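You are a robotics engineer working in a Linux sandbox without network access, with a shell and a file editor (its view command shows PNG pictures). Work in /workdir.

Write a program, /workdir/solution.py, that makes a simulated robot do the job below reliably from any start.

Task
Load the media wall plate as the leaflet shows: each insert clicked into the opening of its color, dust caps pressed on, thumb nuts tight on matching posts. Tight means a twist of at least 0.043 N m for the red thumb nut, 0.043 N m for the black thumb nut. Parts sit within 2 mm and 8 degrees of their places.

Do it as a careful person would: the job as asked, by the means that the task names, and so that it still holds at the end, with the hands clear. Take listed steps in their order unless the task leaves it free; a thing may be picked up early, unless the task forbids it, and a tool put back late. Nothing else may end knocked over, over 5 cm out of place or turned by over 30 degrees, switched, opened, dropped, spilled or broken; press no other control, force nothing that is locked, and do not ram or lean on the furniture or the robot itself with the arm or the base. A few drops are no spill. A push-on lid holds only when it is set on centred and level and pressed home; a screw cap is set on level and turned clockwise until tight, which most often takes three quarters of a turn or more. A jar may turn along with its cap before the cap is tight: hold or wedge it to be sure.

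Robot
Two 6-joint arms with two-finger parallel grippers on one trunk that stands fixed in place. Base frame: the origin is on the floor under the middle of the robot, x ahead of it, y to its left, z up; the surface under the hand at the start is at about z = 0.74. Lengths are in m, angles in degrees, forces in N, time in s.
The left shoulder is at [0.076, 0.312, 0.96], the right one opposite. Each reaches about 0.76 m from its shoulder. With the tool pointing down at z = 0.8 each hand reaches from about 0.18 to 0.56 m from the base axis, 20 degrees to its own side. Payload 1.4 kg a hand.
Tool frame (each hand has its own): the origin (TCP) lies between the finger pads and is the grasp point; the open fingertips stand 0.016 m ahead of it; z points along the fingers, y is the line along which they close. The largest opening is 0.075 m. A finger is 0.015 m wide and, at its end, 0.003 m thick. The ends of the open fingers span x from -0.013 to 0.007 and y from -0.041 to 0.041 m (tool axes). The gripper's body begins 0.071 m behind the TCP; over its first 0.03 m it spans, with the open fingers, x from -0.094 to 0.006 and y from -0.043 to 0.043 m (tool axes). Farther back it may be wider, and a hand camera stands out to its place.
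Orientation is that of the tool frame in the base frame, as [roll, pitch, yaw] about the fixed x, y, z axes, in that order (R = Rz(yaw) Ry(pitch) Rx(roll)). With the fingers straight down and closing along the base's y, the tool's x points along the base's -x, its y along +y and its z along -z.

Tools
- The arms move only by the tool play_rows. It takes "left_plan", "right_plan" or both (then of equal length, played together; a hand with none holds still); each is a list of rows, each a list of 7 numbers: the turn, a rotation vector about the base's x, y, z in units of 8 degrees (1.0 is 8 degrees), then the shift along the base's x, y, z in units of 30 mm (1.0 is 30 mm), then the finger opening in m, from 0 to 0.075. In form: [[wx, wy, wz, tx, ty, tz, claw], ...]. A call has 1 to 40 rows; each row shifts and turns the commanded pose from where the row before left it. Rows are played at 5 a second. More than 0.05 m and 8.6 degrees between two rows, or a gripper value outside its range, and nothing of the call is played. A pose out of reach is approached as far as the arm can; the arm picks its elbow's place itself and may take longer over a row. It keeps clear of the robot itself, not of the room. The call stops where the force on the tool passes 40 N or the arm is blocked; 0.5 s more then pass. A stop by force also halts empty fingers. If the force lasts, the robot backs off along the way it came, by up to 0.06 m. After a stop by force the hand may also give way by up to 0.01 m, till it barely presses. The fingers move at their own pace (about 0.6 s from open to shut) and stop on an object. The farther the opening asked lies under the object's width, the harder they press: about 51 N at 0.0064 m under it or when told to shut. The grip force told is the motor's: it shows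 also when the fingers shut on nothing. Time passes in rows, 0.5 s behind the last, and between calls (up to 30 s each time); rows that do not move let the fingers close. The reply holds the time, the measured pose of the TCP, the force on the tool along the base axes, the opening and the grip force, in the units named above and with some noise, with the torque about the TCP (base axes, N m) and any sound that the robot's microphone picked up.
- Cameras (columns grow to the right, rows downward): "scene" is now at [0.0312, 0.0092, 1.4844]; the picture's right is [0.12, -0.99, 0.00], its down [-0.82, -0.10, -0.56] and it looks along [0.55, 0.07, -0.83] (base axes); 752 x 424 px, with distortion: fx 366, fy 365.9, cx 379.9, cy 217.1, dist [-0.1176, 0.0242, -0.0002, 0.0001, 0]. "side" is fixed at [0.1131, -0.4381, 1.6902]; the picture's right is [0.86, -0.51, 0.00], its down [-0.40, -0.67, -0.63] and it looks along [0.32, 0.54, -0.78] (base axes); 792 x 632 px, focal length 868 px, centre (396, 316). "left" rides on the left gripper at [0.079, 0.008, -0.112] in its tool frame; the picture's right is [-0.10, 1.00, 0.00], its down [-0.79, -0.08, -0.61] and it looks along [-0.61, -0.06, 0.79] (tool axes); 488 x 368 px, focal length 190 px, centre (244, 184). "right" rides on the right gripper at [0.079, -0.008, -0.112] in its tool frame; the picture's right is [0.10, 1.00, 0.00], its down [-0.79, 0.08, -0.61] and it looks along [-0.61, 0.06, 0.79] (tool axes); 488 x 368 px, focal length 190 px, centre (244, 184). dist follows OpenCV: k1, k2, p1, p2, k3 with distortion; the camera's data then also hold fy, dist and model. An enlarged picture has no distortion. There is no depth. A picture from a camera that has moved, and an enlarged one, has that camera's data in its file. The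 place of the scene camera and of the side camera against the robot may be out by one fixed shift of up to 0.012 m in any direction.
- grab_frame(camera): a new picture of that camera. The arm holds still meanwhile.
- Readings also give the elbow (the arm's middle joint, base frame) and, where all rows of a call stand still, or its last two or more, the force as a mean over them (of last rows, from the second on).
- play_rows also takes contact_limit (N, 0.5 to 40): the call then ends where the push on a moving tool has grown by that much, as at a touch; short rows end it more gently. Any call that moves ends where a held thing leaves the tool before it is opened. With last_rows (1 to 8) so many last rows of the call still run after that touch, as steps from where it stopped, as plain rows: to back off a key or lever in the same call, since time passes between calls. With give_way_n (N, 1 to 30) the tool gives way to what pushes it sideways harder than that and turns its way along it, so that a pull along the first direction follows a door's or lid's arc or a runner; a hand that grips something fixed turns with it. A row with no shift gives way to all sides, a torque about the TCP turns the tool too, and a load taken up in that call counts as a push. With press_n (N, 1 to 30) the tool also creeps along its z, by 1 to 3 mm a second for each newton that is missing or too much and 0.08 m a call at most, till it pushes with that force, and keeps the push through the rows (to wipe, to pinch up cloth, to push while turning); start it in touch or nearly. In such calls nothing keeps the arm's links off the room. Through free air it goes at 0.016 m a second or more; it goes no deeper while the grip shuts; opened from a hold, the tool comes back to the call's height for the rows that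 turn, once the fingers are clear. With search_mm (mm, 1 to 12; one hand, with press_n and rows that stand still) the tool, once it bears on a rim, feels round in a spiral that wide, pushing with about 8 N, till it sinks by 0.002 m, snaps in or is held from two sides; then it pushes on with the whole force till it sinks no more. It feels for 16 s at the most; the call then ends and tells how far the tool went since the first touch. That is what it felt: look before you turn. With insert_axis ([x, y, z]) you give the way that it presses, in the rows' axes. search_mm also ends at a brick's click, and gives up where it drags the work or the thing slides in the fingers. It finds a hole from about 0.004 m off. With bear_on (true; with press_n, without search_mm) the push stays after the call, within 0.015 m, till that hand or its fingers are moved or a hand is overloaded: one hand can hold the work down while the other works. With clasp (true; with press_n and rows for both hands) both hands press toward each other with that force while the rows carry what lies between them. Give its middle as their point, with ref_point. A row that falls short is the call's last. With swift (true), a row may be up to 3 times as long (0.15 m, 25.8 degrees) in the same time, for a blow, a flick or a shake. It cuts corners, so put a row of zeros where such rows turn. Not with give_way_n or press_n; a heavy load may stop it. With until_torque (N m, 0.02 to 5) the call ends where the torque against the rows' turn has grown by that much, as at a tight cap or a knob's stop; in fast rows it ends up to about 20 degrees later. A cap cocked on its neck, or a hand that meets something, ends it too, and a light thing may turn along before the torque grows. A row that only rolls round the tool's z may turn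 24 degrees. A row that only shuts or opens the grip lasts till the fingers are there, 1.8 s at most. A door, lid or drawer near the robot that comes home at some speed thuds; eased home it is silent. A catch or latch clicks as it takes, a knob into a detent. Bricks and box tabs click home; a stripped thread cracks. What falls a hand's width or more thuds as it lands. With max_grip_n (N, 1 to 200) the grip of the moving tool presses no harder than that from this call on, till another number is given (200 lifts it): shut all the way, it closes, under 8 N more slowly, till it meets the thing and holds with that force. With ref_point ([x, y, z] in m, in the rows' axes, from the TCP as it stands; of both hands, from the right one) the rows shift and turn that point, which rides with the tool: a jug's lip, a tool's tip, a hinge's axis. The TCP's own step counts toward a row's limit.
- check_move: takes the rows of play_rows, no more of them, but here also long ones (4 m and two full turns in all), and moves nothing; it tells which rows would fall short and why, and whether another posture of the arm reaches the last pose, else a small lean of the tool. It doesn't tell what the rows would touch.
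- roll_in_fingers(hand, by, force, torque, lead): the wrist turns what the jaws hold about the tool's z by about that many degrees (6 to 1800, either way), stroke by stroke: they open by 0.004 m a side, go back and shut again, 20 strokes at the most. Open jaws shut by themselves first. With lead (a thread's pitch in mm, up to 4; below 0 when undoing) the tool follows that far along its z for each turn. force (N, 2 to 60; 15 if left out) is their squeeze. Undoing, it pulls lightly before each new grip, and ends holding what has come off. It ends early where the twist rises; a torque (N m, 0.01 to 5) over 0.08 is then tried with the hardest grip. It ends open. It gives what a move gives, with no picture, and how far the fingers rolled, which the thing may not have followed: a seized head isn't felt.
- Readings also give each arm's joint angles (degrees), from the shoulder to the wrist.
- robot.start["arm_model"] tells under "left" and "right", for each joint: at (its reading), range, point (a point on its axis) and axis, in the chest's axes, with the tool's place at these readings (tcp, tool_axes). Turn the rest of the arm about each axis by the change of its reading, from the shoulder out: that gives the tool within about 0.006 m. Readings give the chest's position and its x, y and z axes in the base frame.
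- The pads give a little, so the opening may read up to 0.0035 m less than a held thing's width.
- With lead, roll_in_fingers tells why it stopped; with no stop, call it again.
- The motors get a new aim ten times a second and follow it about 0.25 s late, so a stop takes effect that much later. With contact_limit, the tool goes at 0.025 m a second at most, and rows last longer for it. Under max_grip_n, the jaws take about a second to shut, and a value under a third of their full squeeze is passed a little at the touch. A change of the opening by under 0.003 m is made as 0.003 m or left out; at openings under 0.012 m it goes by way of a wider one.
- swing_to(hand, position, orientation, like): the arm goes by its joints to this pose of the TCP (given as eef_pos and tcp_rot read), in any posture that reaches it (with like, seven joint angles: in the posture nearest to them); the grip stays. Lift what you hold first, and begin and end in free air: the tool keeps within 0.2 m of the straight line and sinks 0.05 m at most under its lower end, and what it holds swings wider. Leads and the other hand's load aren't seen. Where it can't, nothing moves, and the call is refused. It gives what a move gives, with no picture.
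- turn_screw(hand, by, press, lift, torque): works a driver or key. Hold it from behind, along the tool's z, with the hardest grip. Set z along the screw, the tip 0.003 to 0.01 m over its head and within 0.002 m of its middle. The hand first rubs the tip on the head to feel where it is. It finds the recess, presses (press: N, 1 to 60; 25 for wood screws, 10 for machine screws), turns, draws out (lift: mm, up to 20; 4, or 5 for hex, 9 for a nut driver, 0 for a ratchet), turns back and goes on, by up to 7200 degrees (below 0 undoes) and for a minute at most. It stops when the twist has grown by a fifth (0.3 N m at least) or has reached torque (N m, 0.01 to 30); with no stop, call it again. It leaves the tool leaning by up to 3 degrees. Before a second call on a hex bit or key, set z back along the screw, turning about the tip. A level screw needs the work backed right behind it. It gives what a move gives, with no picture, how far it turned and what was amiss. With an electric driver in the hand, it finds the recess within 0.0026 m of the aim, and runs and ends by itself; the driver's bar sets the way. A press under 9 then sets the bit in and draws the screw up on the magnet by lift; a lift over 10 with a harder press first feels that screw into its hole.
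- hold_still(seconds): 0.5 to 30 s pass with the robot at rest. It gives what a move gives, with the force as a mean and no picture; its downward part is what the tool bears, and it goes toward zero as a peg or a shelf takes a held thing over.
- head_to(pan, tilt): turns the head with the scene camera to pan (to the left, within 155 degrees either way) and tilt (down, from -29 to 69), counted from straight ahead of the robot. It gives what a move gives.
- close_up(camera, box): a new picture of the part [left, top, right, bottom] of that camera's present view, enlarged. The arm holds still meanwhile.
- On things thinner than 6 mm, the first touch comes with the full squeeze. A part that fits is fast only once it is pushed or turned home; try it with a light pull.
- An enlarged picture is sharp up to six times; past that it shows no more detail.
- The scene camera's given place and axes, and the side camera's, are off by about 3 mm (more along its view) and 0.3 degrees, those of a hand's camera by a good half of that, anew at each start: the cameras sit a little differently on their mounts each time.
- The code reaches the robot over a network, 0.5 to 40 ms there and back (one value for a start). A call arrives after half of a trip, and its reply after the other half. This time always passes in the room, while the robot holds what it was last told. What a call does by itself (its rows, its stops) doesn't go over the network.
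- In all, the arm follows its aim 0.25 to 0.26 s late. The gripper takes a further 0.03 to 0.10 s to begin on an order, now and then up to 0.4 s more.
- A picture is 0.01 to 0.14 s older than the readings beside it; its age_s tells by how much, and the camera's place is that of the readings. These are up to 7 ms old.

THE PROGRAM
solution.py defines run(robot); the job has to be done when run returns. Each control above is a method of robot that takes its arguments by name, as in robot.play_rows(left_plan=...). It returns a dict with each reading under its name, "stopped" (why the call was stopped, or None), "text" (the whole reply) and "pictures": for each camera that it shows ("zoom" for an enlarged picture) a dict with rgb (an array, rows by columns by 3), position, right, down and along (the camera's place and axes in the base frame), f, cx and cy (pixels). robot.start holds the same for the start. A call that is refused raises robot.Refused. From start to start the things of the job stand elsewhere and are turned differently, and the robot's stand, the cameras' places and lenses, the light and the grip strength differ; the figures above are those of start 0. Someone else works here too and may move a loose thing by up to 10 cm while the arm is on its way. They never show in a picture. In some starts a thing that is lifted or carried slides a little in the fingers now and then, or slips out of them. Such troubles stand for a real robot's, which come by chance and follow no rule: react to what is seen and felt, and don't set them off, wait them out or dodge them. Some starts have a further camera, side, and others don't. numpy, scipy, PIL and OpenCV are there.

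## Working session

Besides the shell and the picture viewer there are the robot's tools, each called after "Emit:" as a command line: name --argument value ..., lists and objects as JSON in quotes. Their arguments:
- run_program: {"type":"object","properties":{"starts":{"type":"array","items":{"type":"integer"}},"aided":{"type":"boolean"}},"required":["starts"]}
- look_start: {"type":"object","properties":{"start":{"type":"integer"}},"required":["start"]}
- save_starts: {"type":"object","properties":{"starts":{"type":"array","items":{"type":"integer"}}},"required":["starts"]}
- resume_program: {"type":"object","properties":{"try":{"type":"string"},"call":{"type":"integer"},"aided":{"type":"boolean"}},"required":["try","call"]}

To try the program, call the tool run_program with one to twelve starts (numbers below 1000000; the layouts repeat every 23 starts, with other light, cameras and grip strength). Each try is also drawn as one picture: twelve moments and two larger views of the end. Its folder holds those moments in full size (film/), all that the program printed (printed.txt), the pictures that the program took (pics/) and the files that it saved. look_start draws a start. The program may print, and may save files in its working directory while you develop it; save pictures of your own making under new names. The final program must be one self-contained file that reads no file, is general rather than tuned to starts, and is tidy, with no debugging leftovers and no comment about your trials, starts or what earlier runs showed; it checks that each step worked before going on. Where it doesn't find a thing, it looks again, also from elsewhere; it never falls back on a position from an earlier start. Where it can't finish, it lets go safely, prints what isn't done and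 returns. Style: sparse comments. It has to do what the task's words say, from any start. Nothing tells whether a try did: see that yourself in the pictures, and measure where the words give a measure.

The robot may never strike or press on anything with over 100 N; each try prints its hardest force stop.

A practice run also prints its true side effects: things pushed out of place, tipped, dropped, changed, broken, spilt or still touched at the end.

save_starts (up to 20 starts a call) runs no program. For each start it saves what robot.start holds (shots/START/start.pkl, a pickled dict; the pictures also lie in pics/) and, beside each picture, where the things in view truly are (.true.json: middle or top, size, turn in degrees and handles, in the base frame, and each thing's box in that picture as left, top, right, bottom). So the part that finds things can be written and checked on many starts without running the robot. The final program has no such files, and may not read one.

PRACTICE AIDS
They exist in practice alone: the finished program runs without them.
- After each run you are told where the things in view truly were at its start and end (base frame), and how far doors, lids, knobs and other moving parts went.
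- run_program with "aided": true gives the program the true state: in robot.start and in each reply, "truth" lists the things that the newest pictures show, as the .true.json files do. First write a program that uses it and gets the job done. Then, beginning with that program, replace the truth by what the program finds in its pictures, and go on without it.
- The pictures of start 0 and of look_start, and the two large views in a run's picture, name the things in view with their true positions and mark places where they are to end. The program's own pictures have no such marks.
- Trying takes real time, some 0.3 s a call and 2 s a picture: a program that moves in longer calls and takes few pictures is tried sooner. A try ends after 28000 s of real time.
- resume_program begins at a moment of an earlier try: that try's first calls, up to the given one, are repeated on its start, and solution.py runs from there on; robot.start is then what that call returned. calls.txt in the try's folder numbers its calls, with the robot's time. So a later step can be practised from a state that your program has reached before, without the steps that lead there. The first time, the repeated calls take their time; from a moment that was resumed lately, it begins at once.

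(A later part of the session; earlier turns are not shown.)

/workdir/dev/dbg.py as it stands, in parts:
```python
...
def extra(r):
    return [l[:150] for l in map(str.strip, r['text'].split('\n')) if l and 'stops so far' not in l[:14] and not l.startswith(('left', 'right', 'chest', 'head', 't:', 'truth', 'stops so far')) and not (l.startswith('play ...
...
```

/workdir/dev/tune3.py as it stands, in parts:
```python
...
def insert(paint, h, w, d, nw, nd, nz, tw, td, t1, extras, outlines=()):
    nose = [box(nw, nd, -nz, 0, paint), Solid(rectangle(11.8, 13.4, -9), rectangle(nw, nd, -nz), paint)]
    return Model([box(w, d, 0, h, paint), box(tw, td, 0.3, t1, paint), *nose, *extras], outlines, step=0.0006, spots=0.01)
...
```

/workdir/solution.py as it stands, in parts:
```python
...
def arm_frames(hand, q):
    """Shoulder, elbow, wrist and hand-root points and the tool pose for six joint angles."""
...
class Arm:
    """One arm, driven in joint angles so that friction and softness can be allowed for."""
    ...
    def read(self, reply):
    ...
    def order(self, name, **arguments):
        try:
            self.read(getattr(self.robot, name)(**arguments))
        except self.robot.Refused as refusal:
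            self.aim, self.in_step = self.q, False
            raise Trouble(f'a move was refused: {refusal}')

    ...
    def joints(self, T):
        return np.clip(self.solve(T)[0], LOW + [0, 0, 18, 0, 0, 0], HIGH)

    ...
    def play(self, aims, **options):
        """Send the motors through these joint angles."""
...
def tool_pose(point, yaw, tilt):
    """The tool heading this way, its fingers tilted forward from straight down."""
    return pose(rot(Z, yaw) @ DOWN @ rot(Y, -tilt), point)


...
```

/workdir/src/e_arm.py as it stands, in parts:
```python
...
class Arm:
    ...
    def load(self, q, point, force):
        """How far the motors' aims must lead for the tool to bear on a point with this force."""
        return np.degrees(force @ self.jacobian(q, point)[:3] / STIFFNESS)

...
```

```bash
cd /workdir && grep -h "stroke" runs/023_start12/out.txt | cut -c1-220 | head -24; grep -h "stroke" runs/023_start17/out.txt | cut -c1-220 | head -14;  cat dev/dbg.py
```

```text
   strokes right 85/40/0 -25/40/0 [[ 0.5  1.2  0.9  1.9  1.1  0.8]
#120   stroke 18 [] gap 33.4 [4.1 2.7 9.5] [ 2.6  1.7 12. ] [ 2.6  1.7 12. ] 853
   stroke 18 [] gap 33.4 [-2.9 -0.8 -1.5] [-0.4 -0.   4.6] [-0.4 -0.   4.6] 860
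   stroke 18 [5. 8. 5.] gap 15.1 [3.4 1.1 6.5] [-1.2 -0.1 -1.8] [-0.5 -0.3 -7.9] [-7.7 -1.1 -7. ] [-9.7 -1.2 -9.6] [-5.1  2.1 -5. ] 876
   stroke 18 [] gap 33.1 [-0.5  0.3  3.2] [ 3.   1.2 11.5] [ 3.   1.2 11.5] 890
#122   stroke 18 [4. 6. 4.] gap 14.2 [ 5.1  2.7 14.1] [1.5 0.7 2. ] [-1.1  0.6 -2.4] [-7.9 -0.  -0.6] [-9.2 -1.1 -3.4] [-2.5  3.2  4.5] 916
   stroke 18 [6. 6. 1.] gap 13.9 [-1.   0.1 -0.7] [-1.   0.1 -0.7] [1.9 2.1 6.4] [-12.5  -2.2  -1. ] [-8.4 -1.   2.7] [ 2.6  3.9 14.6] 935
   stroke 18 [] gap 32.9 [0.2 1.6 5.8] [ 3.6  1.1 17.3] [ 3.6  1.1 17.3] 947
   stroke 18 [] gap 32.9 [ -3.5  -0.5 -11.3] [ 0.1 -0.1  5.1] [ 0.1 -0.1  5.1] 955
#124   stroke 18 [5. 2. 4.] gap 14.9 [ 2.1 -0.2 -0.7] [-3.3 -1.  -0.4] [ 0.5 -1.3  0.4] [-21.1  -7.4 -14. ] [-11.4  -1.6  -1.9] [-3.   4.1  7.5] 978
   stroke 18 [] gap 33.1 [0.  1.2 4.5] [-0.7 -0.7 -4.8] [-0.7 -0.7 -4.8] 990
   stroke 18 [] gap 33.1 [2.2 0.9 4.3] [ 2.9  1.1 19.4] [ 2.9  1.1 19.4] 998
   stroke 18 [] gap 33.1 [ -3.5  -1.8 -13.6] [-1.9 -0.6 -6.7] [-1.9 -0.6 -6.7] 1005
#126   stroke 18 [5. 7. 3.] gap 14.2 [ 0.9 -0.8  2.6] [-0.6 -0.7  0.3] [-0.8 -0.7 -1.8] [-11.6  -2.3  -6.9] [-10.6  -1.8  -6.5] [-1.7  4.2  4.5] 1031
   stroke 18 [] gap 33.1 [-0.1  1.3  5. ] [ 6.1  2.6 23. ] [ 6.1  2.6 23. ] 1044
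   stroke 18 [] gap 33.1 [ -3.9  -1.4 -13.4] [ -7.   -2.7 -20.8] [ -7.   -2.7 -20.8] 1052
   stroke 18 [] gap 33.1 [ 2.8  1.7 14.1] [ 3.9  1.4 24. ] [ 3.9  1.4 24. ] 1060
#128   stroke 18 [] gap 33.1 [ 0.  -0.6  5.6] [ 3.4  1.4 17.7] [ 3.4  1.4 17.7] 1075
   stroke 18 [] gap 20.2 [-0.3 -1.6 -4.8] [1.  0.3 1.4] [-0.5 -0.5 -7.8] 1084
   stroke 18 [] gap 33.1 [ 4.4 -0.2 11.4] [ 5.1  2.3 19.8] [ 5.1  2.3 19.8] 1092
   stroke 18 [] gap 33.1 [ 0.4 -1.1 -2.4] [-2.5 -0.9 -4.5] [-2.5 -0.9 -4.5] 1099
#130   stroke 18 [] gap 0.0 [ 3.7 -0.9  8.3] [ 0.6 -0.1  1.2] [ 1.9  1.7 14. ] 1114
   stroke 18 [] gap 33.1 [ -3.8   1.1 -12.2] [ -3.7  -1.3 -13.3] [ -3.7  -1.3 -13.3] 1121
   stroke 18 [0. 1. 4.] gap 14.9 [ 0.9 -0.5  0.6] [ 0.9 -0.5  0.6] [-0.1 -0.8 -1.6] [-7.1 -1.7 -4.1] [-8.1 -2.1 -5.8] [-3.9  0.3 -2.7] 1134
   strokes right 80/30/0 -30/30/0 [[ 0.3  1.9  0.3  1.6  1.   0.7]
#71   stroke 18 [4. 1. 0.] gap 14.8 [0.7 0.4 2. ] [-0.8 -0.5 -0.8] [ 0.2 -0.3  2.4] [-0.6  1.5  3.4] [-1.2  1.3  1.7] [-1.4  1.   2. ] 570
   stroke 18 [] gap 32.8 [-1.7  0.3  2.5] [-2.  -1.  -3.3] [-2.  -1.  -3.3] 582
   stroke 18 [5. 3. 1.] gap 14.0 [-2.9 -0.8 -4.1] [-2.  -1.  -1.7] [-0.4 -1.3 -1.4] [-1.5  0.8 -0.3] [-2.7  0.7 -2.1] [-2.6  1.4 -1.9] 598
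   stroke 18 [] gap 33.1 [-1.7  0.1  2.8] [-5.9 -1.8 -6.8] [-5.9 -1.8 -6.8] 610
#73   stroke 18 [4. 8. 5.] gap 14.9 [-1.6 -1.3  1.7] [-1.   0.1 -0.9] [-0.1  0.5 -7. ] [-0.6  0.9 -5.8] [-1.7  0.7 -7. ] [-1.8  0.6 -6.9] 630
   stroke 18 [] gap 32.9 [-3.1 -0.1  2.2] [-4.  -1.3 -6.2] [-4.  -1.3 -6.2] 642
   stroke 18 [] gap 32.9 [-1.7 -1.1  1.3] [-5.  -1.2 -8.8] [-5.  -1.2 -8.8] 650
   stroke 18 [] gap 32.9 [-2.7 -1.3  0.3] [-4.9 -1.9 -8.2] [-4.9 -1.9 -8.2] 657
#75   stroke 18 [] gap 32.9 [-1.8 -0.9  1.3] [-5.2 -1.8 -6.6] [-5.2 -1.8 -6.6] 671
   stroke 18 [3. 5. 3.] gap 14.2 [-4.9 -1.9 -3.7] [-2.1 -0.  -2.4] [ 0.1 -1.9 -3.3] [-0.8 -1.2 -2.3] [-2.  -1.1 -3.8] [-1.9 -0.1 -3.5] 687
   stroke 18 [] gap 33.1 [-3.8 -1.1  1.5] [-1.1 -0.2 -5.6] [-1.1 -0.2 -5.6] 698
   stroke 18 [3. 0. 1.] gap 14.9 [-3.9 -1.6 -1.2] [-0.1 -0.4 -2.1] [ 1.3 -1.3 -2.3] [ 1.3  0.1 -1.4] [ 0.5 -0.7 -3.1] [ 0.1 -1.2 -2.9] 714
#77   stroke 18 [] gap 32.9 [-4.9  1.2  2.4] [-6.7 -1.  -6. ] [-6.7 -1.  -6. ] 733

import pickle, time, traceback
np.set_printoptions(precision=1, suppress=True, linewidth=220)
OUT = open('out.txt', 'w'); COUNT = [0]; SHOTS = []
def say(*a): print(*a, file=OUT, flush=True)
def show(view, items, name, others=()):
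    im = np.ascontiguousarray(view.rgb[..., ::-1]).copy()
    for model, T in items:
        for p in view.outline(model, T, others)[1]: cv2.circle(im, tuple(np.round(p * 8).astype(int)), 5, (0, 255, 0), -1, cv2.LINE_AA, 3)
    COUNT[0] += 1; cv2.putText(im, str(COUNT[0]), (3, 22), 0, 0.8, (0, 255, 255), 2); cv2.imwrite(f'v{COUNT[0]:03d}_{name}.jpg', im); OUT.write(f'#{COUNT[0]}')
    pickle.dump((cv2.imencode('.png', view.rgb)[1], view.f, view.centre, view.camera, view.white, [T for _, T in items], [T for _, T in others], state()), open(f'v{COUNT[0]:03d}.pkl', 'wb'))
JOB = []; CAP = 5000; STIR_LOOK = False
def state():
    w = JOB[0].world
    return dict(holder=w.holder, boards=list(w.boards), leaflet=w.leaflet, poses=[p.pose for p in w.parts], seated=[p.seated for p in w.parts], truth=TRUTH.get('last'), shift=TRUTH.get('shift'),
                arms=[(a.q, a.tool(), a.gap, a.part and w.parts.index(a.part), a.held) for a in JOB[0].arms])
def check_time(r):
    if r['t'] > CAP: raise RuntimeError('time cap')
    return r['t']
def extra(r):
    return [l[:150] for l in map(str.strip, r['text'].split('\n')) if l and 'stops so far' not in l[:14] and not l.startswith(('left', 'right', 'chest', 'head', 't:', 'truth', 'stops so far')) and not (l.startswith('played') and 'stop' not in l and 'short' not in l)]
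def desc(T):
    R = T[:3, :3]; yaw = np.degrees(np.arctan2(-R[0, 1], R[1, 1])); d = rot(Z, -yaw) @ R[:, 2]
    return '%d/%d/%d' % (round(yaw), round(np.degrees(np.arctan2(d[0], -d[2]))), round(np.degrees(np.arcsin(R[2, 1]))))
TRUTH = {}
def fresh_truth(job, camera='scene'):
    if 'truth' not in job.robot.start and not TRUTH.get('on'): return []
    return job.robot.grab_frame(camera=camera).get('truth', [])
def versus_truth(job, part, T, truth=None):
    ts = [t for t in (truth if truth is not None else TRUTH.get('last', [])) if t['name'] == part.name]
    if not ts or 'shift' not in TRUTH: return ''
    c = part.middle(T) - TRUTH['shift']; t = min(ts, key=lambda t: np.linalg.norm(c - t['centre']))
    return 'err %s tilt %.0f/%.0f' % (1000 * (c - t['centre']), between(T[:3, 2], Z), t['tilt'])
def truth_of(job, part):
    ts = [t for t in TRUTH.get('last', []) if t['name'] == part.name]
    if not ts or 'shift' not in TRUTH: return ''
    c = part.middle(job.world.seat(part)) - TRUTH['shift']; t = min(ts, key=lambda t: np.linalg.norm(c - t['centre']))
    return 'true %s tilt %.0f' % (1000 * (t['centre'] - c) @ job.world.holder[:3, :3], t['tilt'])
def log_survey(job):
    w = job.world; truth = fresh_truth(job); hs = [t for t in truth if 'holder' in t['name']]
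    if hs: TRUTH['shift'] = w.holder[:3, 3] - [*hs[0]['centre'][:2], .78]
    say('survey holder', 1000 * w.holder[:3, 3], 'boards', *[1000 * b[:2, 3] for b in w.boards], 'leaflet', w.leaflet is not None)
    for p in w.parts:
        e = '' if p.pose is None else versus_truth(job, p, p.pose, truth)
        if not p.seated and (p.pose is None or COUNT[0] == 0): say('    ', p.name, p.pose is not None and ('%s tilt %.0f' % (np.round(1000 * p.middle()), between(p.pose[:3, 2], Z)), e))
ONLY = None
def skip(job, part): return ONLY is not None and job.world.parts.index(part) not in ONLY
_zoom = zoom
def zoom(robot, *a):
    class Spy:
        def close_up(self, **k):
            r = robot.close_up(**k)
            if 'truth' in r: TRUTH['last'] = r['truth']
            return r
    return _zoom(Spy(), *a)
_run = run
def run(robot):
    t0 = time.time()
    try: _run(robot)
    except Exception: say(traceback.format_exc()); print(traceback.format_exc()[-300:])
    say('END', 'real %.0f' % (time.time() - t0), 'cpu %.0f' % time.process_time())
```

```bash
cd /workdir && grep -h -A1 "strokes" runs/023_start*/out.txt | cut -c1-120; cat dev/u.py | head -40; cat src/g_plan.py | sed -n 1,75p
```

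```text
   strokes right 85/40/0 -25/40/0 [[ 0.5  1.2  0.9  1.9  1.1  0.8]
 [-0.5 -2.2 -1.2 -1.4 -1.2 -0.9]]
--
   strokes right 85/40/0 -25/40/0 [[ 0.3  1.5  0.6  1.5  1.   0.8]
 [-0.4 -1.6 -1.1 -1.5 -0.8 -0.8]]
--
   strokes right 75/25/0 -35/25/0 [[ 0.5  1.5  0.1  1.6  1.3  1.1]
 [-0.4 -1.8 -1.4 -1.  -1.1 -0.8]]
--
   strokes right 75/25/0 -35/25/0 [[ 0.5  1.5  0.5  1.6  1.2  0.6]
 [-0.7 -1.6 -1.4 -1.2 -1.1 -1. ]]
--
   strokes right 85/35/0 -30/35/0 [[ 0.4  1.7  0.8  1.3  1.   0.7]
 [-0.6 -1.9 -1.5 -1.3 -1.3 -1.1]]
--
   strokes right 70/45/0 -20/45/0 [[ 0.5  1.8  0.4  1.5  1.   1. ]
 [-0.4 -2.  -1.1 -1.  -1.  -1. ]]
--
   strokes right 80/30/0 -30/30/0 [[ 0.3  1.9  0.3  1.6  1.   0.7]
 [-0.3 -1.3 -1.7 -1.6 -1.1 -0.8]]
--
   strokes right 80/30/0 -30/30/0 [[ 0.3  1.9  0.3  1.3  1.   1. ]
 [-0.  -1.  -1.7 -1.4 -1.1 -0.8]]
--
   strokes right 75/45/0 -20/45/0 [[ 0.5  1.6  0.6  1.4  1.3  0.8]
 [-0.5 -1.8 -1.3 -1.  -1.3 -1. ]]
--
   strokes left 25/40/0 -85/40/0 [[ 0.2  1.4  1.   0.9  1.1  0.6]
 [-0.2 -1.4 -1.  -1.5 -1.  -0.8]]
--
   strokes right 85/45/0 -30/45/0 [[ 0.3  1.2  0.8  1.5  1.   0.7]
 [-0.4 -1.6 -0.8 -1.5 -0.9 -0.8]]
--
   strokes left 30/30/0 -80/30/0 [[ 0.4  1.6  0.9  1.2  1.   0.9]
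 [-0.7 -1.8 -1.  -1.5 -1.2 -1. ]]
--
   strokes left 25/45/0 -80/45/0 [[ 0.3  1.8  1.   1.   1.   0.9]
 [-0.3 -1.9 -1.9 -1.3 -1.  -1. ]]
--
   strokes left 35/30/0 -80/30/0 [[ 0.3  1.7  0.6  1.2  1.3  1. ]
 [-0.3 -1.9 -1.5 -1.5 -0.9 -0.9]]
import pickle, glob, json, sys, time
for f in sorted(glob.glob('/workdir/src/[a-i]_*.py')): exec(compile(open(f).read(), f, 'exec'))
np.set_printoptions(precision=3, suppress=True, linewidth=200)
def stack(ims, cols):
    H = max(i.shape[0] for i in ims); W = max(i.shape[1] for i in ims)
    ims = [cv2.copyMakeBorder(i, 0, H - i.shape[0] + 2, 0, W - i.shape[1] + 2, cv2.BORDER_CONSTANT) for i in ims]
    while len(ims) % cols: ims.append(np.zeros_like(ims[0]))
    return np.vstack([np.hstack(ims[i:i + cols]) for i in range(0, len(ims), cols)])
def draw(view, items, others=(), im=None):
    im = np.ascontiguousarray(view.rgb[..., ::-1]).copy() if im is None else im
    for model, T, col in items:
        for p in view.outline(model, T, [o for o in others if o[1] is not T])[1]:
            cv2.circle(im, tuple(np.round(p * 8).astype(int)), 4, col, -1, cv2.LINE_AA, 3)
    return im


# ---------------------------------------------------------------- planning

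NEVER = 1e6
LEANS = {0: 0.0, -1: 0.1, 1: 0.1, -2: 0.4, 2: 0.4}
SPOTS = [(x, y) for x in (0.39, 0.32) for y in (0, -0.1, 0.1, -0.2, 0.2, -0.3, 0.3)]
LONGEST_LEVER = 0.08
Grasp = collections.namedtuple('Grasp', 'cost arm tool width spare exact')


def tool_pose(point, yaw, tilt):
    """The tool heading this way, its fingers tilted forward from straight down."""
    return pose(rot(Z, yaw) @ DOWN @ rot(Y, -tilt), point)


def lever(T):
    """How far the fingertips stand to the side of the wrist."""
    return np.linalg.norm(T[..., :2, :3] @ (PAD + [HAND_OFF, 0, HAND]), axis=-1)


def room(T, cloud, others):
    """For each tool pose, the least distance of the cloud from all things, in units of the margin that it needs."""
    points, margins = cloud
    placed = points @ T[:, :3, :3].transpose(0, 2, 1) + T[:, None, :3, 3]
    least = ((placed[..., 2] - TABLE) / margins).min(1)
    free = least > -1
    least[free] = np.minimum(least[free], (clearance(placed[free], others + [(TRUNK, np.eye(4))], 0.025) / margins).min(1))
    return least


def strain(arm, T):
    """The cost of the arm's postures in these tool poses and a little above them."""
    _, reach, joint = arm.solve(np.array([T, raised(T, 0.04)]))
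    reach, joint = reach.min(0), joint.min(0)
    cost = 0.4 * np.clip(1 - reach / 0.04, 0, 1) ** 2 + 0.5 * np.clip(1 - joint / 16, 0, 1) ** 2
    return np.where((reach > 0.008) & (joint > 4), cost, NEVER)


def crowding(free, least):
    return np.where(free > least, 0.6 / np.maximum(free, 0.5) ** 2, NEVER)


def purchase(model, G):
    """For tool poses in the model's frame: where the two fingers meet it, and the area (mm²) that they hold between them."""
    x, z = np.meshgrid(np.arange(-20, 9, 1.8), np.arange(17.7, -4, -1.8))
    depth = np.minimum(np.minimum(16.5 - z, 6.5 - x), 0.7 * (x - np.interp(-z, -FINGER[:, 0], FINGER[:, 1])))
    pad, depth = np.c_[x[depth > -1.3], 0 * x[depth > -1.3], z[depth > -1.3]] / 1000, depth[depth > -1.3]
    points = pad @ G[:, :3, :3].transpose(0, 2, 1) + G[:, None, :3, 3]
    low, high = np.ones(points.shape[:2]), -np.ones(points.shape[:2])
    for solid in model.solids:
        enter, leave = solid.pierced(points, G[:, None, :3, 1], -1, 1)
        low, high = np.where(leave > enter, np.minimum(low, enter), low), np.where(leave > enter, np.maximum(high, leave), high)
    width = high.max(1) - low.min(1)
    area = (np.exp((high - low - width[:, None]) / 0.001) * (high > low) * (depth > 1)).sum(1) * 1.8 ** 2
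    return low.min(1), high.max(1), area


class Planner:
    """Finds the cheapest way to bring a part to its seat, setting it down on the table to grip it anew where needed."""

    def __init__(self, world, arms, part):
        self.world, self.arms, self.part, self.others = world, arms, part, world.others(part)
        grips = part.grips()
        self.widths = [np.abs(axis) @ (part.model.high - part.model.low) for axis, _, _ in grips]
        self.grasps = [np.array([pose(rot(axis, a) @ np.c_[np.roll(axis, 2) * axis.sum(), axis, np.roll(axis, 1)], point) @ pose(None, -pad)
                                 for a in range(0, 360, 10)]) for axis, point, pad in grips]
        spots = sorted(SPOTS, key=lambda s: -clearance(np.array([[*s, TABLE + 0.005]]), self.others, 0.045)[0])
        self.spots = spots[:3] + [s for s in spots[3:] if clearance(np.array([[*s, TABLE + 0.005]]), self.others, 0.05)[0] > 0.045]
        self.stages = np.array([part.resting(R, *spot, TABLE) for spot in self.spots for rest in part.rests for R in part.turns(rest, 30)])
        self.to_go, self.holding = self.values()

    def costs(self, poses, grasps, width, spare=0.005, slope=0.1, fine=True, least=1.0):
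        """The cost of each grasp, by arm, pose of the part, spin that leaves the part the same, and grasp."""
        T = poses[:, None, None] @ self.part.spins[:, None] @ grasps
```

```bash
cd /workdir && cat mk.sh && cat > dev/e_ident.py <<'E'
def run(robot):
    L = []
    arm = Arm(robot, 'right')
    def rec(tag):
        r = arm.reply
        L.append((tag, r['t'], arm.aim.copy(), arm.q.copy(), np.delete(np.array(r['right_joint angles']), 2), r['right_eef_pos'], r['right_tcp_rot'], r['right_ft_force'], r['right_torque'], extra(r)))
    def hold(tag, n):
        for _ in range(n): arm.order('hold_still', seconds=0.5); rec(tag)
    def swing(q):
        T = arm_frames(arm.hand, q)[1]
        arm.order('swing_to', hand=arm.hand, position=T[:3, 3].tolist(), orientation=Rotation.from_matrix(T[:3, :3]).as_euler('xyz', degrees=True).tolist(), like=np.insert(q, 2, 0).tolist())
        arm.aim = q
    print({k: v for k, v in arm.reply.items() if k.startswith('right')})
    base = arm.joints(tool_pose((0.55, 0.0, 0.93), 85, 40))
    for elbow in (34, 50, 80):
        q0 = base + (elbow - base[2]) * np.array([0, -0.5, 1, -0.5, 0, 0])
        arm.swing(q0); rec('swing'); hold('', 1)
        for name, d in (('sing', [0, -4, 8, -4, 0, 0]), ('sing', [0, 0, 0, 0, 0, 0]), ('sh', [0, -4, 0, 0, 0, 0]), ('sh', [0, 0, 0, 0, 0, 0]), ('el', [0, 0, -4, 0, 0, 0]), ('el', [0, 0, 0, 0, 0, 0]), ('wr', [0, 0, 0, -4, 0, 0]), ('wr', [0, 0, 0, 0, 0, 0])):
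            arm.play([q0 + d] * 2); rec('play ' + name); hold('', 2)
        for name, d in (('sing', [0, -4, 8, -4, 0, 0]), ('sing', [0, 0, 0, 0, 0, 0]), ('sh', [0, -4, 0, 0, 0, 0]), ('sh', [0, 0, 0, 0, 0, 0])):
            swing(q0 + d); rec('swing ' + name); hold('', 2)
    pickle.dump(L, open('ident.pkl', 'wb'))
E
cat src/[a-i]_*.py dev/dbg.py dev/e_ident.py > solution.py; python3 -c "import ast;ast.parse(open('solution.py').read())"
```

```text
#!/bin/bash
# ./mk.sh final | ./mk.sh [python lines to append]
cd /workdir
if [ "$1" = final ]; then cat src/[a-i]_*.py | grep -v '#dbg' > solution.py; else cat src/[a-i]_*.py dev/dbg.py > solution.py; echo "$@" >> solution.py; fi
python3 -m py_compile solution.py && echo built
```

Emit:
run_program --starts '[12]' --aided true

```text
start 12: the program ran to its end; ended at 114 s after 119 calls; force stops 0; side effects: none; picture: runs/025_start12/film.png
truly, at the start (base frame, m): wall plate holder middle [0.561, 0.028, 0.76], turned -88.0 degrees; grey video coupler middle [0.534, 0.329, 0.783], turned -68.0 degrees; orange data jack middle [0.552, 0.283, 0.782], turned -68.0 degrees; blue data jack middle [0.571, 0.236, 0.782], turned -68.0 degrees; black speaker post middle [0.527, -0.142, 0.76], turned -28.0 degrees; white coax coupler middle [0.611, -0.221, 0.748], turned -93.0 degrees; red speaker post middle [0.453, -0.139, 0.75], turned -174.0 degrees; dust cap middle [0.478, 0.329, 0.758], turned 175.0 degrees; dust cap middle [0.52, 0.202, 0.758], turned -175.0 degrees; red thumb nut middle [0.461, -0.218, 0.747], turned -104.0 degrees; black thumb nut middle [0.608, -0.293, 0.748], turned -112.0 degrees; jack parts board middle [0.523, 0.271, 0.758], turned -68.0 degrees; post parts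 board middle [0.54, -0.21, 0.758], turned -90.0 degrees
truly, at the end (base frame, m): wall plate holder middle [0.561, 0.028, 0.76], turned -88.0 degrees; grey video coupler middle [0.534, 0.329, 0.783], turned -68.0 degrees; orange data jack middle [0.552, 0.283, 0.782], turned -68.0 degrees; blue data jack middle [0.571, 0.236, 0.782], turned -68.0 degrees; black speaker post middle [0.527, -0.142, 0.76], turned -28.0 degrees; white coax coupler middle [0.611, -0.221, 0.748], turned -93.0 degrees; red speaker post middle [0.453, -0.139, 0.75], turned -174.0 degrees; dust cap middle [0.478, 0.329, 0.758], turned 175.0 degrees; dust cap middle [0.52, 0.202, 0.758], turned -175.0 degrees; red thumb nut middle [0.461, -0.218, 0.747], turned -104.0 degrees; black thumb nut middle [0.608, -0.293, 0.748], turned -112.0 degrees; post parts board middle [0.54, -0.21, 0.758], turned -90.0 degrees; jack parts board middle [0.523, 0.271, 0.758], turned -68.0 degrees; wall plate leaflet middle [0.799, 0.144, 0.873], turned -91.0 degrees
{'right_eef_pos': [0.2549, -0.4627, 0.9664], 'right_tcp_rot': [179.8, -2.5, 179.1], 'right_ft_force': [-0.2, -0.7, 0.0], 'right_mean force': [-0.09, -0.17, -0.06], 'right_torque': [-0.01, -0.03, 0.0], 'right_finger_gap': 0.0749, 'right_grip_force': 0.1, 'right_joint angles': [-33.7, 5.9, 0.0, 102.0, 74.4, 91.2, -32.8], 'right_elbow': [0.0989, -0.326, 1.223]}
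```

```bash
cd /workdir && python3 - <<'E'
import pickle, numpy as np
np.set_printoptions(precision=2, suppress=True, linewidth=200, floatmode='fixed', sign=' ')
L=pickle.load(open('runs/025_start12/ident.pkl','rb'))
for i,(tag,t,aim,q,j,p,r,f,m,ex) in enumerate(L):
    if tag=='swing': a0=aim; print(a0)
    if tag or i+1==len(L) or L[i+1][0]: print('%-11s %5.1f'%(tag,t), 'j-a0',(j-a0)[1:4], 'aim-j',(aim-j)[1:4], 'q-j',(q-j)[1:4], f, ex[:1] if tag.startswith('play') else '')
print(np.mean([l[3]-l[4] for l in L],0), np.std([l[3]-l[4] for l in L],0))
E
```

```text
[ 25.15  61.23  34.00  68.15  56.23 -52.83]
swing         3.5 j-a0 [-1.33  0.70 -1.55] aim-j [ 1.33 -0.70  1.55] q-j [ 0.04 -0.02  0.03] [-4.3, -0.5, -1.2] 
              4.5 j-a0 [-1.13  0.80 -0.75] aim-j [ 1.13 -0.80  0.75] q-j [-0.05  0.20 -0.10] [-2.8, -1.5, -1.4] 
play sing     5.4 j-a0 [-1.03  6.20 -1.65] aim-j [-2.97  1.80 -2.35] q-j [-0.06  0.03 -0.01] [4.1, 2.1, 1.2] []
              7.4 j-a0 [-1.63  6.70 -2.35] aim-j [-2.37  1.30 -1.65] q-j [ 0.03 -0.16  0.08] [3.6, 1.7, 0.4] 
play sing     8.3 j-a0 [-1.33  1.00 -1.55] aim-j [ 1.33 -1.00  1.55] q-j [ 0.02  0.07 -0.05] [-4.2, -1.3, -2.1] []
             10.3 j-a0 [-1.03  0.40 -0.85] aim-j [ 1.03 -0.40  0.85] q-j [ 0.04 -0.02  0.04] [-3.2, -1.6, -1.4] 
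play sh      11.2 j-a0 [-1.93  0.40  0.45] aim-j [-2.07 -0.40 -0.45] q-j [-0.01  0.03 -0.03] [3.5, 1.5, 0.0] []
             13.2 j-a0 [-2.03  0.40  0.45] aim-j [-1.97 -0.40 -0.45] q-j [ 0.17 -0.22  0.14] [1.7, 1.3, 0.6] 
play sh      14.1 j-a0 [-1.83  0.90  0.05] aim-j [ 1.83 -0.90 -0.05] q-j [ 0.18 -0.27  0.25] [-1.1, 0.0, -0.2] []
             16.2 j-a0 [-1.73  0.90  0.05] aim-j [ 1.73 -0.90 -0.05] q-j [-0.05  0.04  0.01] [-1.1, -0.6, 1.0] 
play el      17.1 j-a0 [-1.63 -2.80 -1.25] aim-j [ 1.63 -1.20  1.25] q-j [-0.27  0.52 -0.34] [-3.5, -1.1, -1.2] []
             19.1 j-a0 [-0.43 -3.40  0.25] aim-j [ 0.43 -0.60 -0.25] q-j [ 0.02 -0.07  0.00] [1.2, 0.2, 0.6] 
play el      20.0 j-a0 [ 1.27 -0.50  0.85] aim-j [-1.27  0.50 -0.85] q-j [-0.10  0.14 -0.13] [3.2, 2.0, 1.2] []
             22.0 j-a0 [ 1.17  0.00  0.75] aim-j [-1.17  0.00 -0.75] q-j [ 0.16 -0.30  0.25] [2.7, 1.5, -0.2] 
play wr      22.9 j-a0 [ 0.87  1.20 -3.15] aim-j [-0.87 -1.20 -0.85] q-j [ 0.14 -0.19  0.17] [-0.4, -0.4, -1.5] []
             24.9 j-a0 [ 0.87  1.20 -3.15] aim-j [-0.87 -1.20 -0.85] q-j [ 0.10 -0.17  0.10] [-1.0, 0.0, -0.2] 
play wr      25.8 j-a0 [ 1.47  0.60 -1.55] aim-j [-1.47 -0.60  1.55] q-j [ 0.00 -0.08  0.09] [3.2, 0.6, 0.0] []
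             27.8 j-a0 [ 1.37  0.70 -1.55] aim-j [-1.37 -0.70  1.55] q-j [-0.15  0.34 -0.24] [3.3, 1.5, 0.2] 
swing sing   28.6 j-a0 [-1.73  7.30 -2.15] aim-j [-2.27  0.70 -1.85] q-j [ 0.12 -0.14  0.04] [3.0, 1.1, 1.5] 
             30.6 j-a0 [-2.23  7.90 -3.25] aim-j [-1.77  0.10 -0.75] q-j [-0.13  0.23 -0.15] [3.8, 2.1, 1.0] 
swing sing   31.4 j-a0 [-3.13  1.90 -3.45] aim-j [ 3.13 -1.90  3.45] q-j [ 0.08 -0.26  0.18] [-2.9, -1.0, -0.3] 
             33.5 j-a0 [-1.83  1.90 -1.85] aim-j [ 1.83 -1.90  1.85] q-j [-0.10  0.17 -0.14] [-4.1, -1.6, -1.1] 
swing sh     34.2 j-a0 [-1.83  0.30 -0.95] aim-j [-2.17 -0.30  0.95] q-j [-0.04  0.04 -0.01] [2.9, 0.7, 0.2] 
             36.2 j-a0 [-2.03  0.50 -1.05] aim-j [-1.97 -0.50  1.05] q-j [ 0.10 -0.09  0.10] [0.6, 1.9, -0.5] 
swing sh     37.0 j-a0 [-1.83  1.80 -1.25] aim-j [ 1.83 -1.80  1.25] q-j [-0.12  0.36 -0.27] [-1.2, -1.4, 0.7] 
             39.0 j-a0 [-1.73  1.50 -1.35] aim-j [ 1.73 -1.50  1.35] q-j [-0.02 -0.04  0.04] [-3.6, -0.2, -0.5] 
[ 25.15  53.23  50.00  60.15  56.23 -52.83]
swing        40.8 j-a0 [ 1.77 -0.80  0.95] aim-j [-1.77  0.80 -0.95] q-j [ 0.06 -0.14  0.14] [3.9, 1.5, 0.6] 
             41.8 j-a0 [ 1.77 -0.40  0.95] aim-j [-1.77  0.40 -0.95] q-j [-0.00 -0.01  0.09] [3.6, 1.3, 0.1] 
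play sing    42.7 j-a0 [-1.73  7.30 -2.75] aim-j [-2.27  0.70 -1.25] q-j [-0.02  0.10 -0.04] [4.3, 1.2, 0.4] []
             44.7 j-a0 [-1.73  7.50 -2.95] aim-j [-2.27  0.50 -1.05] q-j [ 0.02 -0.10  0.04] [3.1, 1.7, -0.7] 
play sing    45.6 j-a0 [-1.93  1.20 -1.95] aim-j [ 1.93 -1.20  1.95] q-j [-0.02 -0.03 -0.01] [-4.0, -1.0, -0.7] []
             47.6 j-a0 [-1.63  1.10 -1.45] aim-j [ 1.63 -1.10  1.45] q-j [ 0.08 -0.07  0.06] [-3.5, -1.2, -0.4] 
play sh      48.6 j-a0 [-1.73  0.60 -0.95] aim-j [-2.27 -0.60  0.95] q-j [-0.03  0.09 -0.18] [0.8, 0.7, -0.3] []
             50.6 j-a0 [-1.73  0.60 -1.05] aim-j [-2.27 -0.60  1.05] q-j [ 0.04 -0.14  0.14] [1.7, 0.4, -0.1] 
play sh      51.5 j-a0 [-1.63  1.20 -1.35] aim-j [ 1.63 -1.20  1.35] q-j [-0.02 -0.10  0.07] [-4.1, -0.5, -1.0] []
             53.5 j-a0 [-1.63  1.00 -1.35] aim-j [ 1.63 -1.00  1.35] q-j [ 0.01  0.09 -0.01] [-3.8, -2.0, -1.7] 
play el      54.5 j-a0 [-1.83 -3.20 -1.35] aim-j [ 1.83 -0.80  1.35] q-j [ 0.07 -0.18  0.04] [-3.4, -1.1, -0.6] []
             56.5 j-a0 [-1.53 -3.30 -1.05] aim-j [ 1.53 -0.70  1.05] q-j [-0.01  0.01 -0.02] [-3.1, -1.2, -0.6] 
play el      57.4 j-a0 [-0.73 -0.40 -0.25] aim-j [ 0.73  0.40  0.25] q-j [ 0.03  0.04 -0.04] [1.3, 1.0, 0.0] []
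             59.4 j-a0 [-0.73 -0.20 -0.25] aim-j [ 0.73  0.20  0.25] q-j [ 0.04  0.02  0.02] [0.1, -0.4, -0.7] 
play wr      60.3 j-a0 [-0.83  0.10 -2.45] aim-j [ 0.83 -0.10 -1.55] q-j [-0.05  0.10 -0.11] [-2.2, -1.8, 0.1] []
             62.3 j-a0 [-0.83  0.10 -2.55] aim-j [ 0.83 -0.10 -1.45] q-j [-0.01  0.06 -0.01] [-1.1, -0.7, -0.4] 
play wr      63.2 j-a0 [-0.73 -0.10 -1.15] aim-j [ 0.73  0.10  1.15] q-j [ 0.12 -0.22  0.12] [-0.2, -0.3, -0.3] []
             65.2 j-a0 [-0.73 -0.10 -1.15] aim-j [ 0.73  0.10  1.15] q-j [-0.02  0.09 -0.11] [0.1, -0.5, 0.3] 
swing sing   66.0 j-a0 [-0.73  7.10 -1.85] aim-j [-3.27  0.90 -2.15] q-j [ 0.02 -0.00 -0.01] [3.5, 1.6, -0.5] 
             68.0 j-a0 [-1.63  7.10 -2.65] aim-j [-2.37  0.90 -1.35] q-j [-0.02  0.02 -0.04] [3.2, 1.8, -0.4] 
swing sing   68.8 j-a0 [-2.53  1.00 -2.25] aim-j [ 2.53 -1.00  2.25] q-j [ 0.08 -0.05  0.04] [-2.8, -2.3, 0.7] 
             70.8 j-a0 [-1.73  1.00 -1.35] aim-j [ 1.73 -1.00  1.35] q-j [-0.02  0.03 -0.05] [-4.5, -1.2, -0.7] 
swing sh     71.6 j-a0 [-1.93  0.40 -0.75] aim-j [-2.07 -0.40  0.75] q-j [ 0.16 -0.24  0.12] [2.0, 0.8, -0.3] 
             73.6 j-a0 [-1.93  0.40 -0.75] aim-j [-2.07 -0.40  0.75] q-j [ 0.03 -0.11  0.02] [1.2, 0.9, -0.5] 
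swing sh     74.4 j-a0 [-1.63  0.50 -1.05] aim-j [ 1.63 -0.50  1.05] q-j [-0.02  0.06 -0.03] [-0.8, 0.0, 0.0] 
             76.4 j-a0 [-1.63  0.50 -1.05] aim-j [ 1.63 -0.50  1.05] q-j [ 0.11 -0.15  0.14] [0.3, -0.1, -0.4] 
[ 25.15  38.23  80.00  45.15  56.23 -52.83]
swing        78.3 j-a0 [ 1.37 -0.50  0.85] aim-j [-1.37  0.50 -0.85] q-j [-0.00  0.12 -0.06] [1.9, 1.2, 0.4] 
             79.3 j-a0 [ 1.37 -0.40  0.85] aim-j [-1.37  0.40 -0.85] q-j [-0.00  0.02 -0.06] [2.3, 0.1, -1.0] 
play sing    80.2 j-a0 [-1.93  7.70 -2.75] aim-j [-2.07  0.30 -1.25] q-j [ 0.04 -0.09  0.19] [2.1, 1.6, -1.1] []
             82.3 j-a0 [-1.93  7.70 -2.85] aim-j [-2.07  0.30 -1.15] q-j [-0.03 -0.02  0.07] [1.6, 0.5, -0.2] 
play sing    83.2 j-a0 [-1.63  0.80 -1.65] aim-j [ 1.63 -0.80  1.65] q-j [ 0.05  0.02 -0.02] [-2.3, -1.8, -0.2] []
             85.2 j-a0 [-1.43  0.80 -1.35] aim-j [ 1.43 -0.80  1.35] q-j [ 0.00 -0.05 -0.00] [-2.0, -0.7, -0.4] 
play sh      86.1 j-a0 [-1.73  0.50 -1.05] aim-j [-2.27 -0.50  1.05] q-j [ 0.04 -0.05  0.07] [0.4, -0.5, -0.3] []
             88.1 j-a0 [-1.73  0.50 -1.05] aim-j [-2.27 -0.50  1.05] q-j [-0.05  0.01  0.00] [1.3, 0.7, -0.8] 
play sh      89.0 j-a0 [-1.53  0.70 -1.35] aim-j [ 1.53 -0.70  1.35] q-j [ 0.03  0.07  0.06] [-2.2, -1.0, 0.2] []
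             91.0 j-a0 [-1.43  0.70 -1.25] aim-j [ 1.43 -0.70  1.25] q-j [-0.06  0.08 -0.06] [-1.8, -0.9, -0.5] 
play el      91.9 j-a0 [-1.33 -3.00 -1.05] aim-j [ 1.33 -1.00  1.05] q-j [ 0.04 -0.09  0.06] [-2.6, -0.9, 0.3] []
             93.9 j-a0 [-1.33 -3.10 -1.05] aim-j [ 1.33 -0.90  1.05] q-j [ 0.07 -0.06  0.09] [-3.2, -2.0, 0.5] 
play el      94.8 j-a0 [-1.13 -0.40 -0.95] aim-j [ 1.13  0.40  0.95] q-j [ 0.03  0.01  0.04] [-0.6, -1.0, 0.8] []
             96.9 j-a0 [-1.03 -0.40 -0.95] aim-j [ 1.03  0.40  0.95] q-j [ 0.00 -0.07  0.15] [0.0, -0.2, 0.4] 
play wr      97.8 j-a0 [-1.03 -0.40 -2.55] aim-j [ 1.03  0.40 -1.45] q-j [ 0.01 -0.07  0.02] [-0.3, 0.5, 0.2] []
             99.8 j-a0 [-1.03 -0.40 -2.85] aim-j [ 1.03  0.40 -1.15] q-j [ 0.00 -0.08  0.10] [-0.4, 0.3, 0.2] 
play wr     100.7 j-a0 [-1.03 -0.40 -1.45] aim-j [ 1.03  0.40  1.45] q-j [ 0.00 -0.03  0.10] [-0.1, -0.3, -0.4] []
            102.7 j-a0 [-1.03 -0.40 -1.35] aim-j [ 1.03  0.40  1.35] q-j [ 0.03 -0.04  0.07] [-1.0, 0.1, 0.9] 
swing sing  103.5 j-a0 [-1.03  7.50 -1.95] aim-j [-2.97  0.50 -2.05] q-j [-0.07  0.00  0.05] [2.2, 0.8, -0.7] 
            105.5 j-a0 [-2.03  7.50 -2.85] aim-j [-1.97  0.50 -1.15] q-j [ 0.10 -0.11  0.11] [3.0, 0.1, 0.5] 
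swing sing  106.3 j-a0 [-2.13  1.10 -2.45] aim-j [ 2.13 -1.10  2.45] q-j [-0.03  0.05  0.02] [-3.2, 0.1, 0.8] 
            108.3 j-a0 [-1.73  1.10 -1.45] aim-j [ 1.73 -1.10  1.45] q-j [ 0.02 -0.04  0.04] [-1.1, -0.7, -0.1] 
swing sh    109.1 j-a0 [-1.93  0.80 -1.15] aim-j [-2.07 -0.80  1.15] q-j [-0.06  0.13 -0.15] [-0.1, -0.3, -0.3] 
            111.1 j-a0 [-2.03  0.80 -1.15] aim-j [-1.97 -0.80  1.15] q-j [ 0.06 -0.02 -0.02] [-0.1, -0.4, -1.0] 
swing sh    111.8 j-a0 [-1.63  1.00 -1.25] aim-j [ 1.63 -1.00  1.25] q-j [-0.07 -0.01 -0.00] [-2.5, -1.2, -0.2] 
            113.8 j-a0 [-1.63  0.90 -1.25] aim-j [ 1.63 -0.90  1.25] q-j [ 0.04 -0.00  0.09] [-2.4, 0.4, 0.1] 
[-0.00  0.01 -0.01  0.01  0.00 -0.01] [ 0.03  0.08  0.14  0.11  0.04  0.05]
```

```bash
cd /workdir && grep -n "strokes" runs/023_start12/out.txt; awk '/strokes/{f=1} f' runs/023_start12/out.txt | cut -c1-200 | head -40; grep -n "offsets" runs/023_start12/out.txt | cut -c1-200
```

```text
508:   strokes right 85/40/0 -25/40/0 [[ 0.5  1.2  0.9  1.9  1.1  0.8]
   strokes right 85/40/0 -25/40/0 [[ 0.5  1.2  0.9  1.9  1.1  0.8]
 [-0.5 -2.2 -1.2 -1.4 -1.2 -0.9]]
     crept 0.9
     crept 0.9
     crept 0.9
   holder 0.54 [ 0.2 -0.5  0.2  5.9  4.1  3.2]
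#118     crept 0.9
     crept 1.0
     crept 1.0
   holder 0.53 [-0.   0.3 -0.4  2.3 -2.2 -3. ]
#119     crept 0.9
     crept 0.9
     crept 0.9
   nut 73 [-0.3  0.2  0.  -0.   0.1  6.2] true [-0.4 -0.2  6.1] tilt 0
#120   stroke 18 [] gap 33.4 [4.1 2.7 9.5] [ 2.6  1.7 12. ] [ 2.6  1.7 12. ] 853
   stroke 18 [] gap 33.4 [-2.9 -0.8 -1.5] [-0.4 -0.   4.6] [-0.4 -0.   4.6] 860
   stroke 18 [5. 8. 5.] gap 15.1 [3.4 1.1 6.5] [-1.2 -0.1 -1.8] [-0.5 -0.3 -7.9] [-7.7 -1.1 -7. ] [-9.7 -1.2 -9.6] [-5.1  2.1 -5. ] 876
   stroke 18 [] gap 33.1 [-0.5  0.3  3.2] [ 3.   1.2 11.5] [ 3.   1.2 11.5] 890
     crept 1.0
     crept 0.9
     crept 0.9
   holder 0.54 [-0.1 -0.   0.1  1.7 -0.  -0.6]
#121     crept 0.8
     crept 1.0
     crept 1.1
   nut 87 [ 0.3  0.3  0.  -0.2  0.   6. ] true [-0.4 -0.2  6.1] tilt 0
#122   stroke 18 [4. 6. 4.] gap 14.2 [ 5.1  2.7 14.1] [1.5 0.7 2. ] [-1.1  0.6 -2.4] [-7.9 -0.  -0.6] [-9.2 -1.1 -3.4] [-2.5  3.2  4.5] 916
   stroke 18 [6. 6. 1.] gap 13.9 [-1.   0.1 -0.7] [-1.   0.1 -0.7] [1.9 2.1 6.4] [-12.5  -2.2  -1. ] [-8.4 -1.   2.7] [ 2.6  3.9 14.6] 935
   stroke 18 [] gap 32.9 [0.2 1.6 5.8] [ 3.6  1.1 17.3] [ 3.6  1.1 17.3] 947
   stroke 18 [] gap 32.9 [ -3.5  -0.5 -11.3] [ 0.1 -0.1  5.1] [ 0.1 -0.1  5.1] 955
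     crept 0.8
     crept 1.0
     crept 0.9
   holder 0.51 [ 0.1 -0.  -0.  -0.1  0.2  0.4]
#123     crept 0.8
     crept 0.9
     crept 0.8
   nut 65 [-0.   0.2  0.  -0.1  0.4  5.5] true [-0.4 -0.2  5.1] tilt 0
#124   stroke 18 [5. 2. 4.] gap 14.9 [ 2.1 -0.2 -0.7] [-3.3 -1.  -0.4] [ 0.5 -1.3  0.4] [-21.1  -7.4 -14. ] [-11.4  -1.6  -1.9] [-3.   4.1  7.5] 978
   stroke 18 [] gap 33.1 [0.  1.2 4.5] [-0.7 -0.7 -4.8] [-0.7 -0.7 -4.8] 990
19:   offsets [ 0.7 -0.7  1.2  3.7  0.8 -0.2] [10.5 -1.  -1.5] residual [0.4 0.3 0.1 1.1 1.1 1.1] white [258.9 250.6 237.5]
35:   offsets [-0.2 -0.3  1.   4.5  0.9 -6.4] [12.5  1.4 -2.8] residual [0.5 0.3 0.2 2.7 2.5 2. ] white [256.  230.9 213.2]
```

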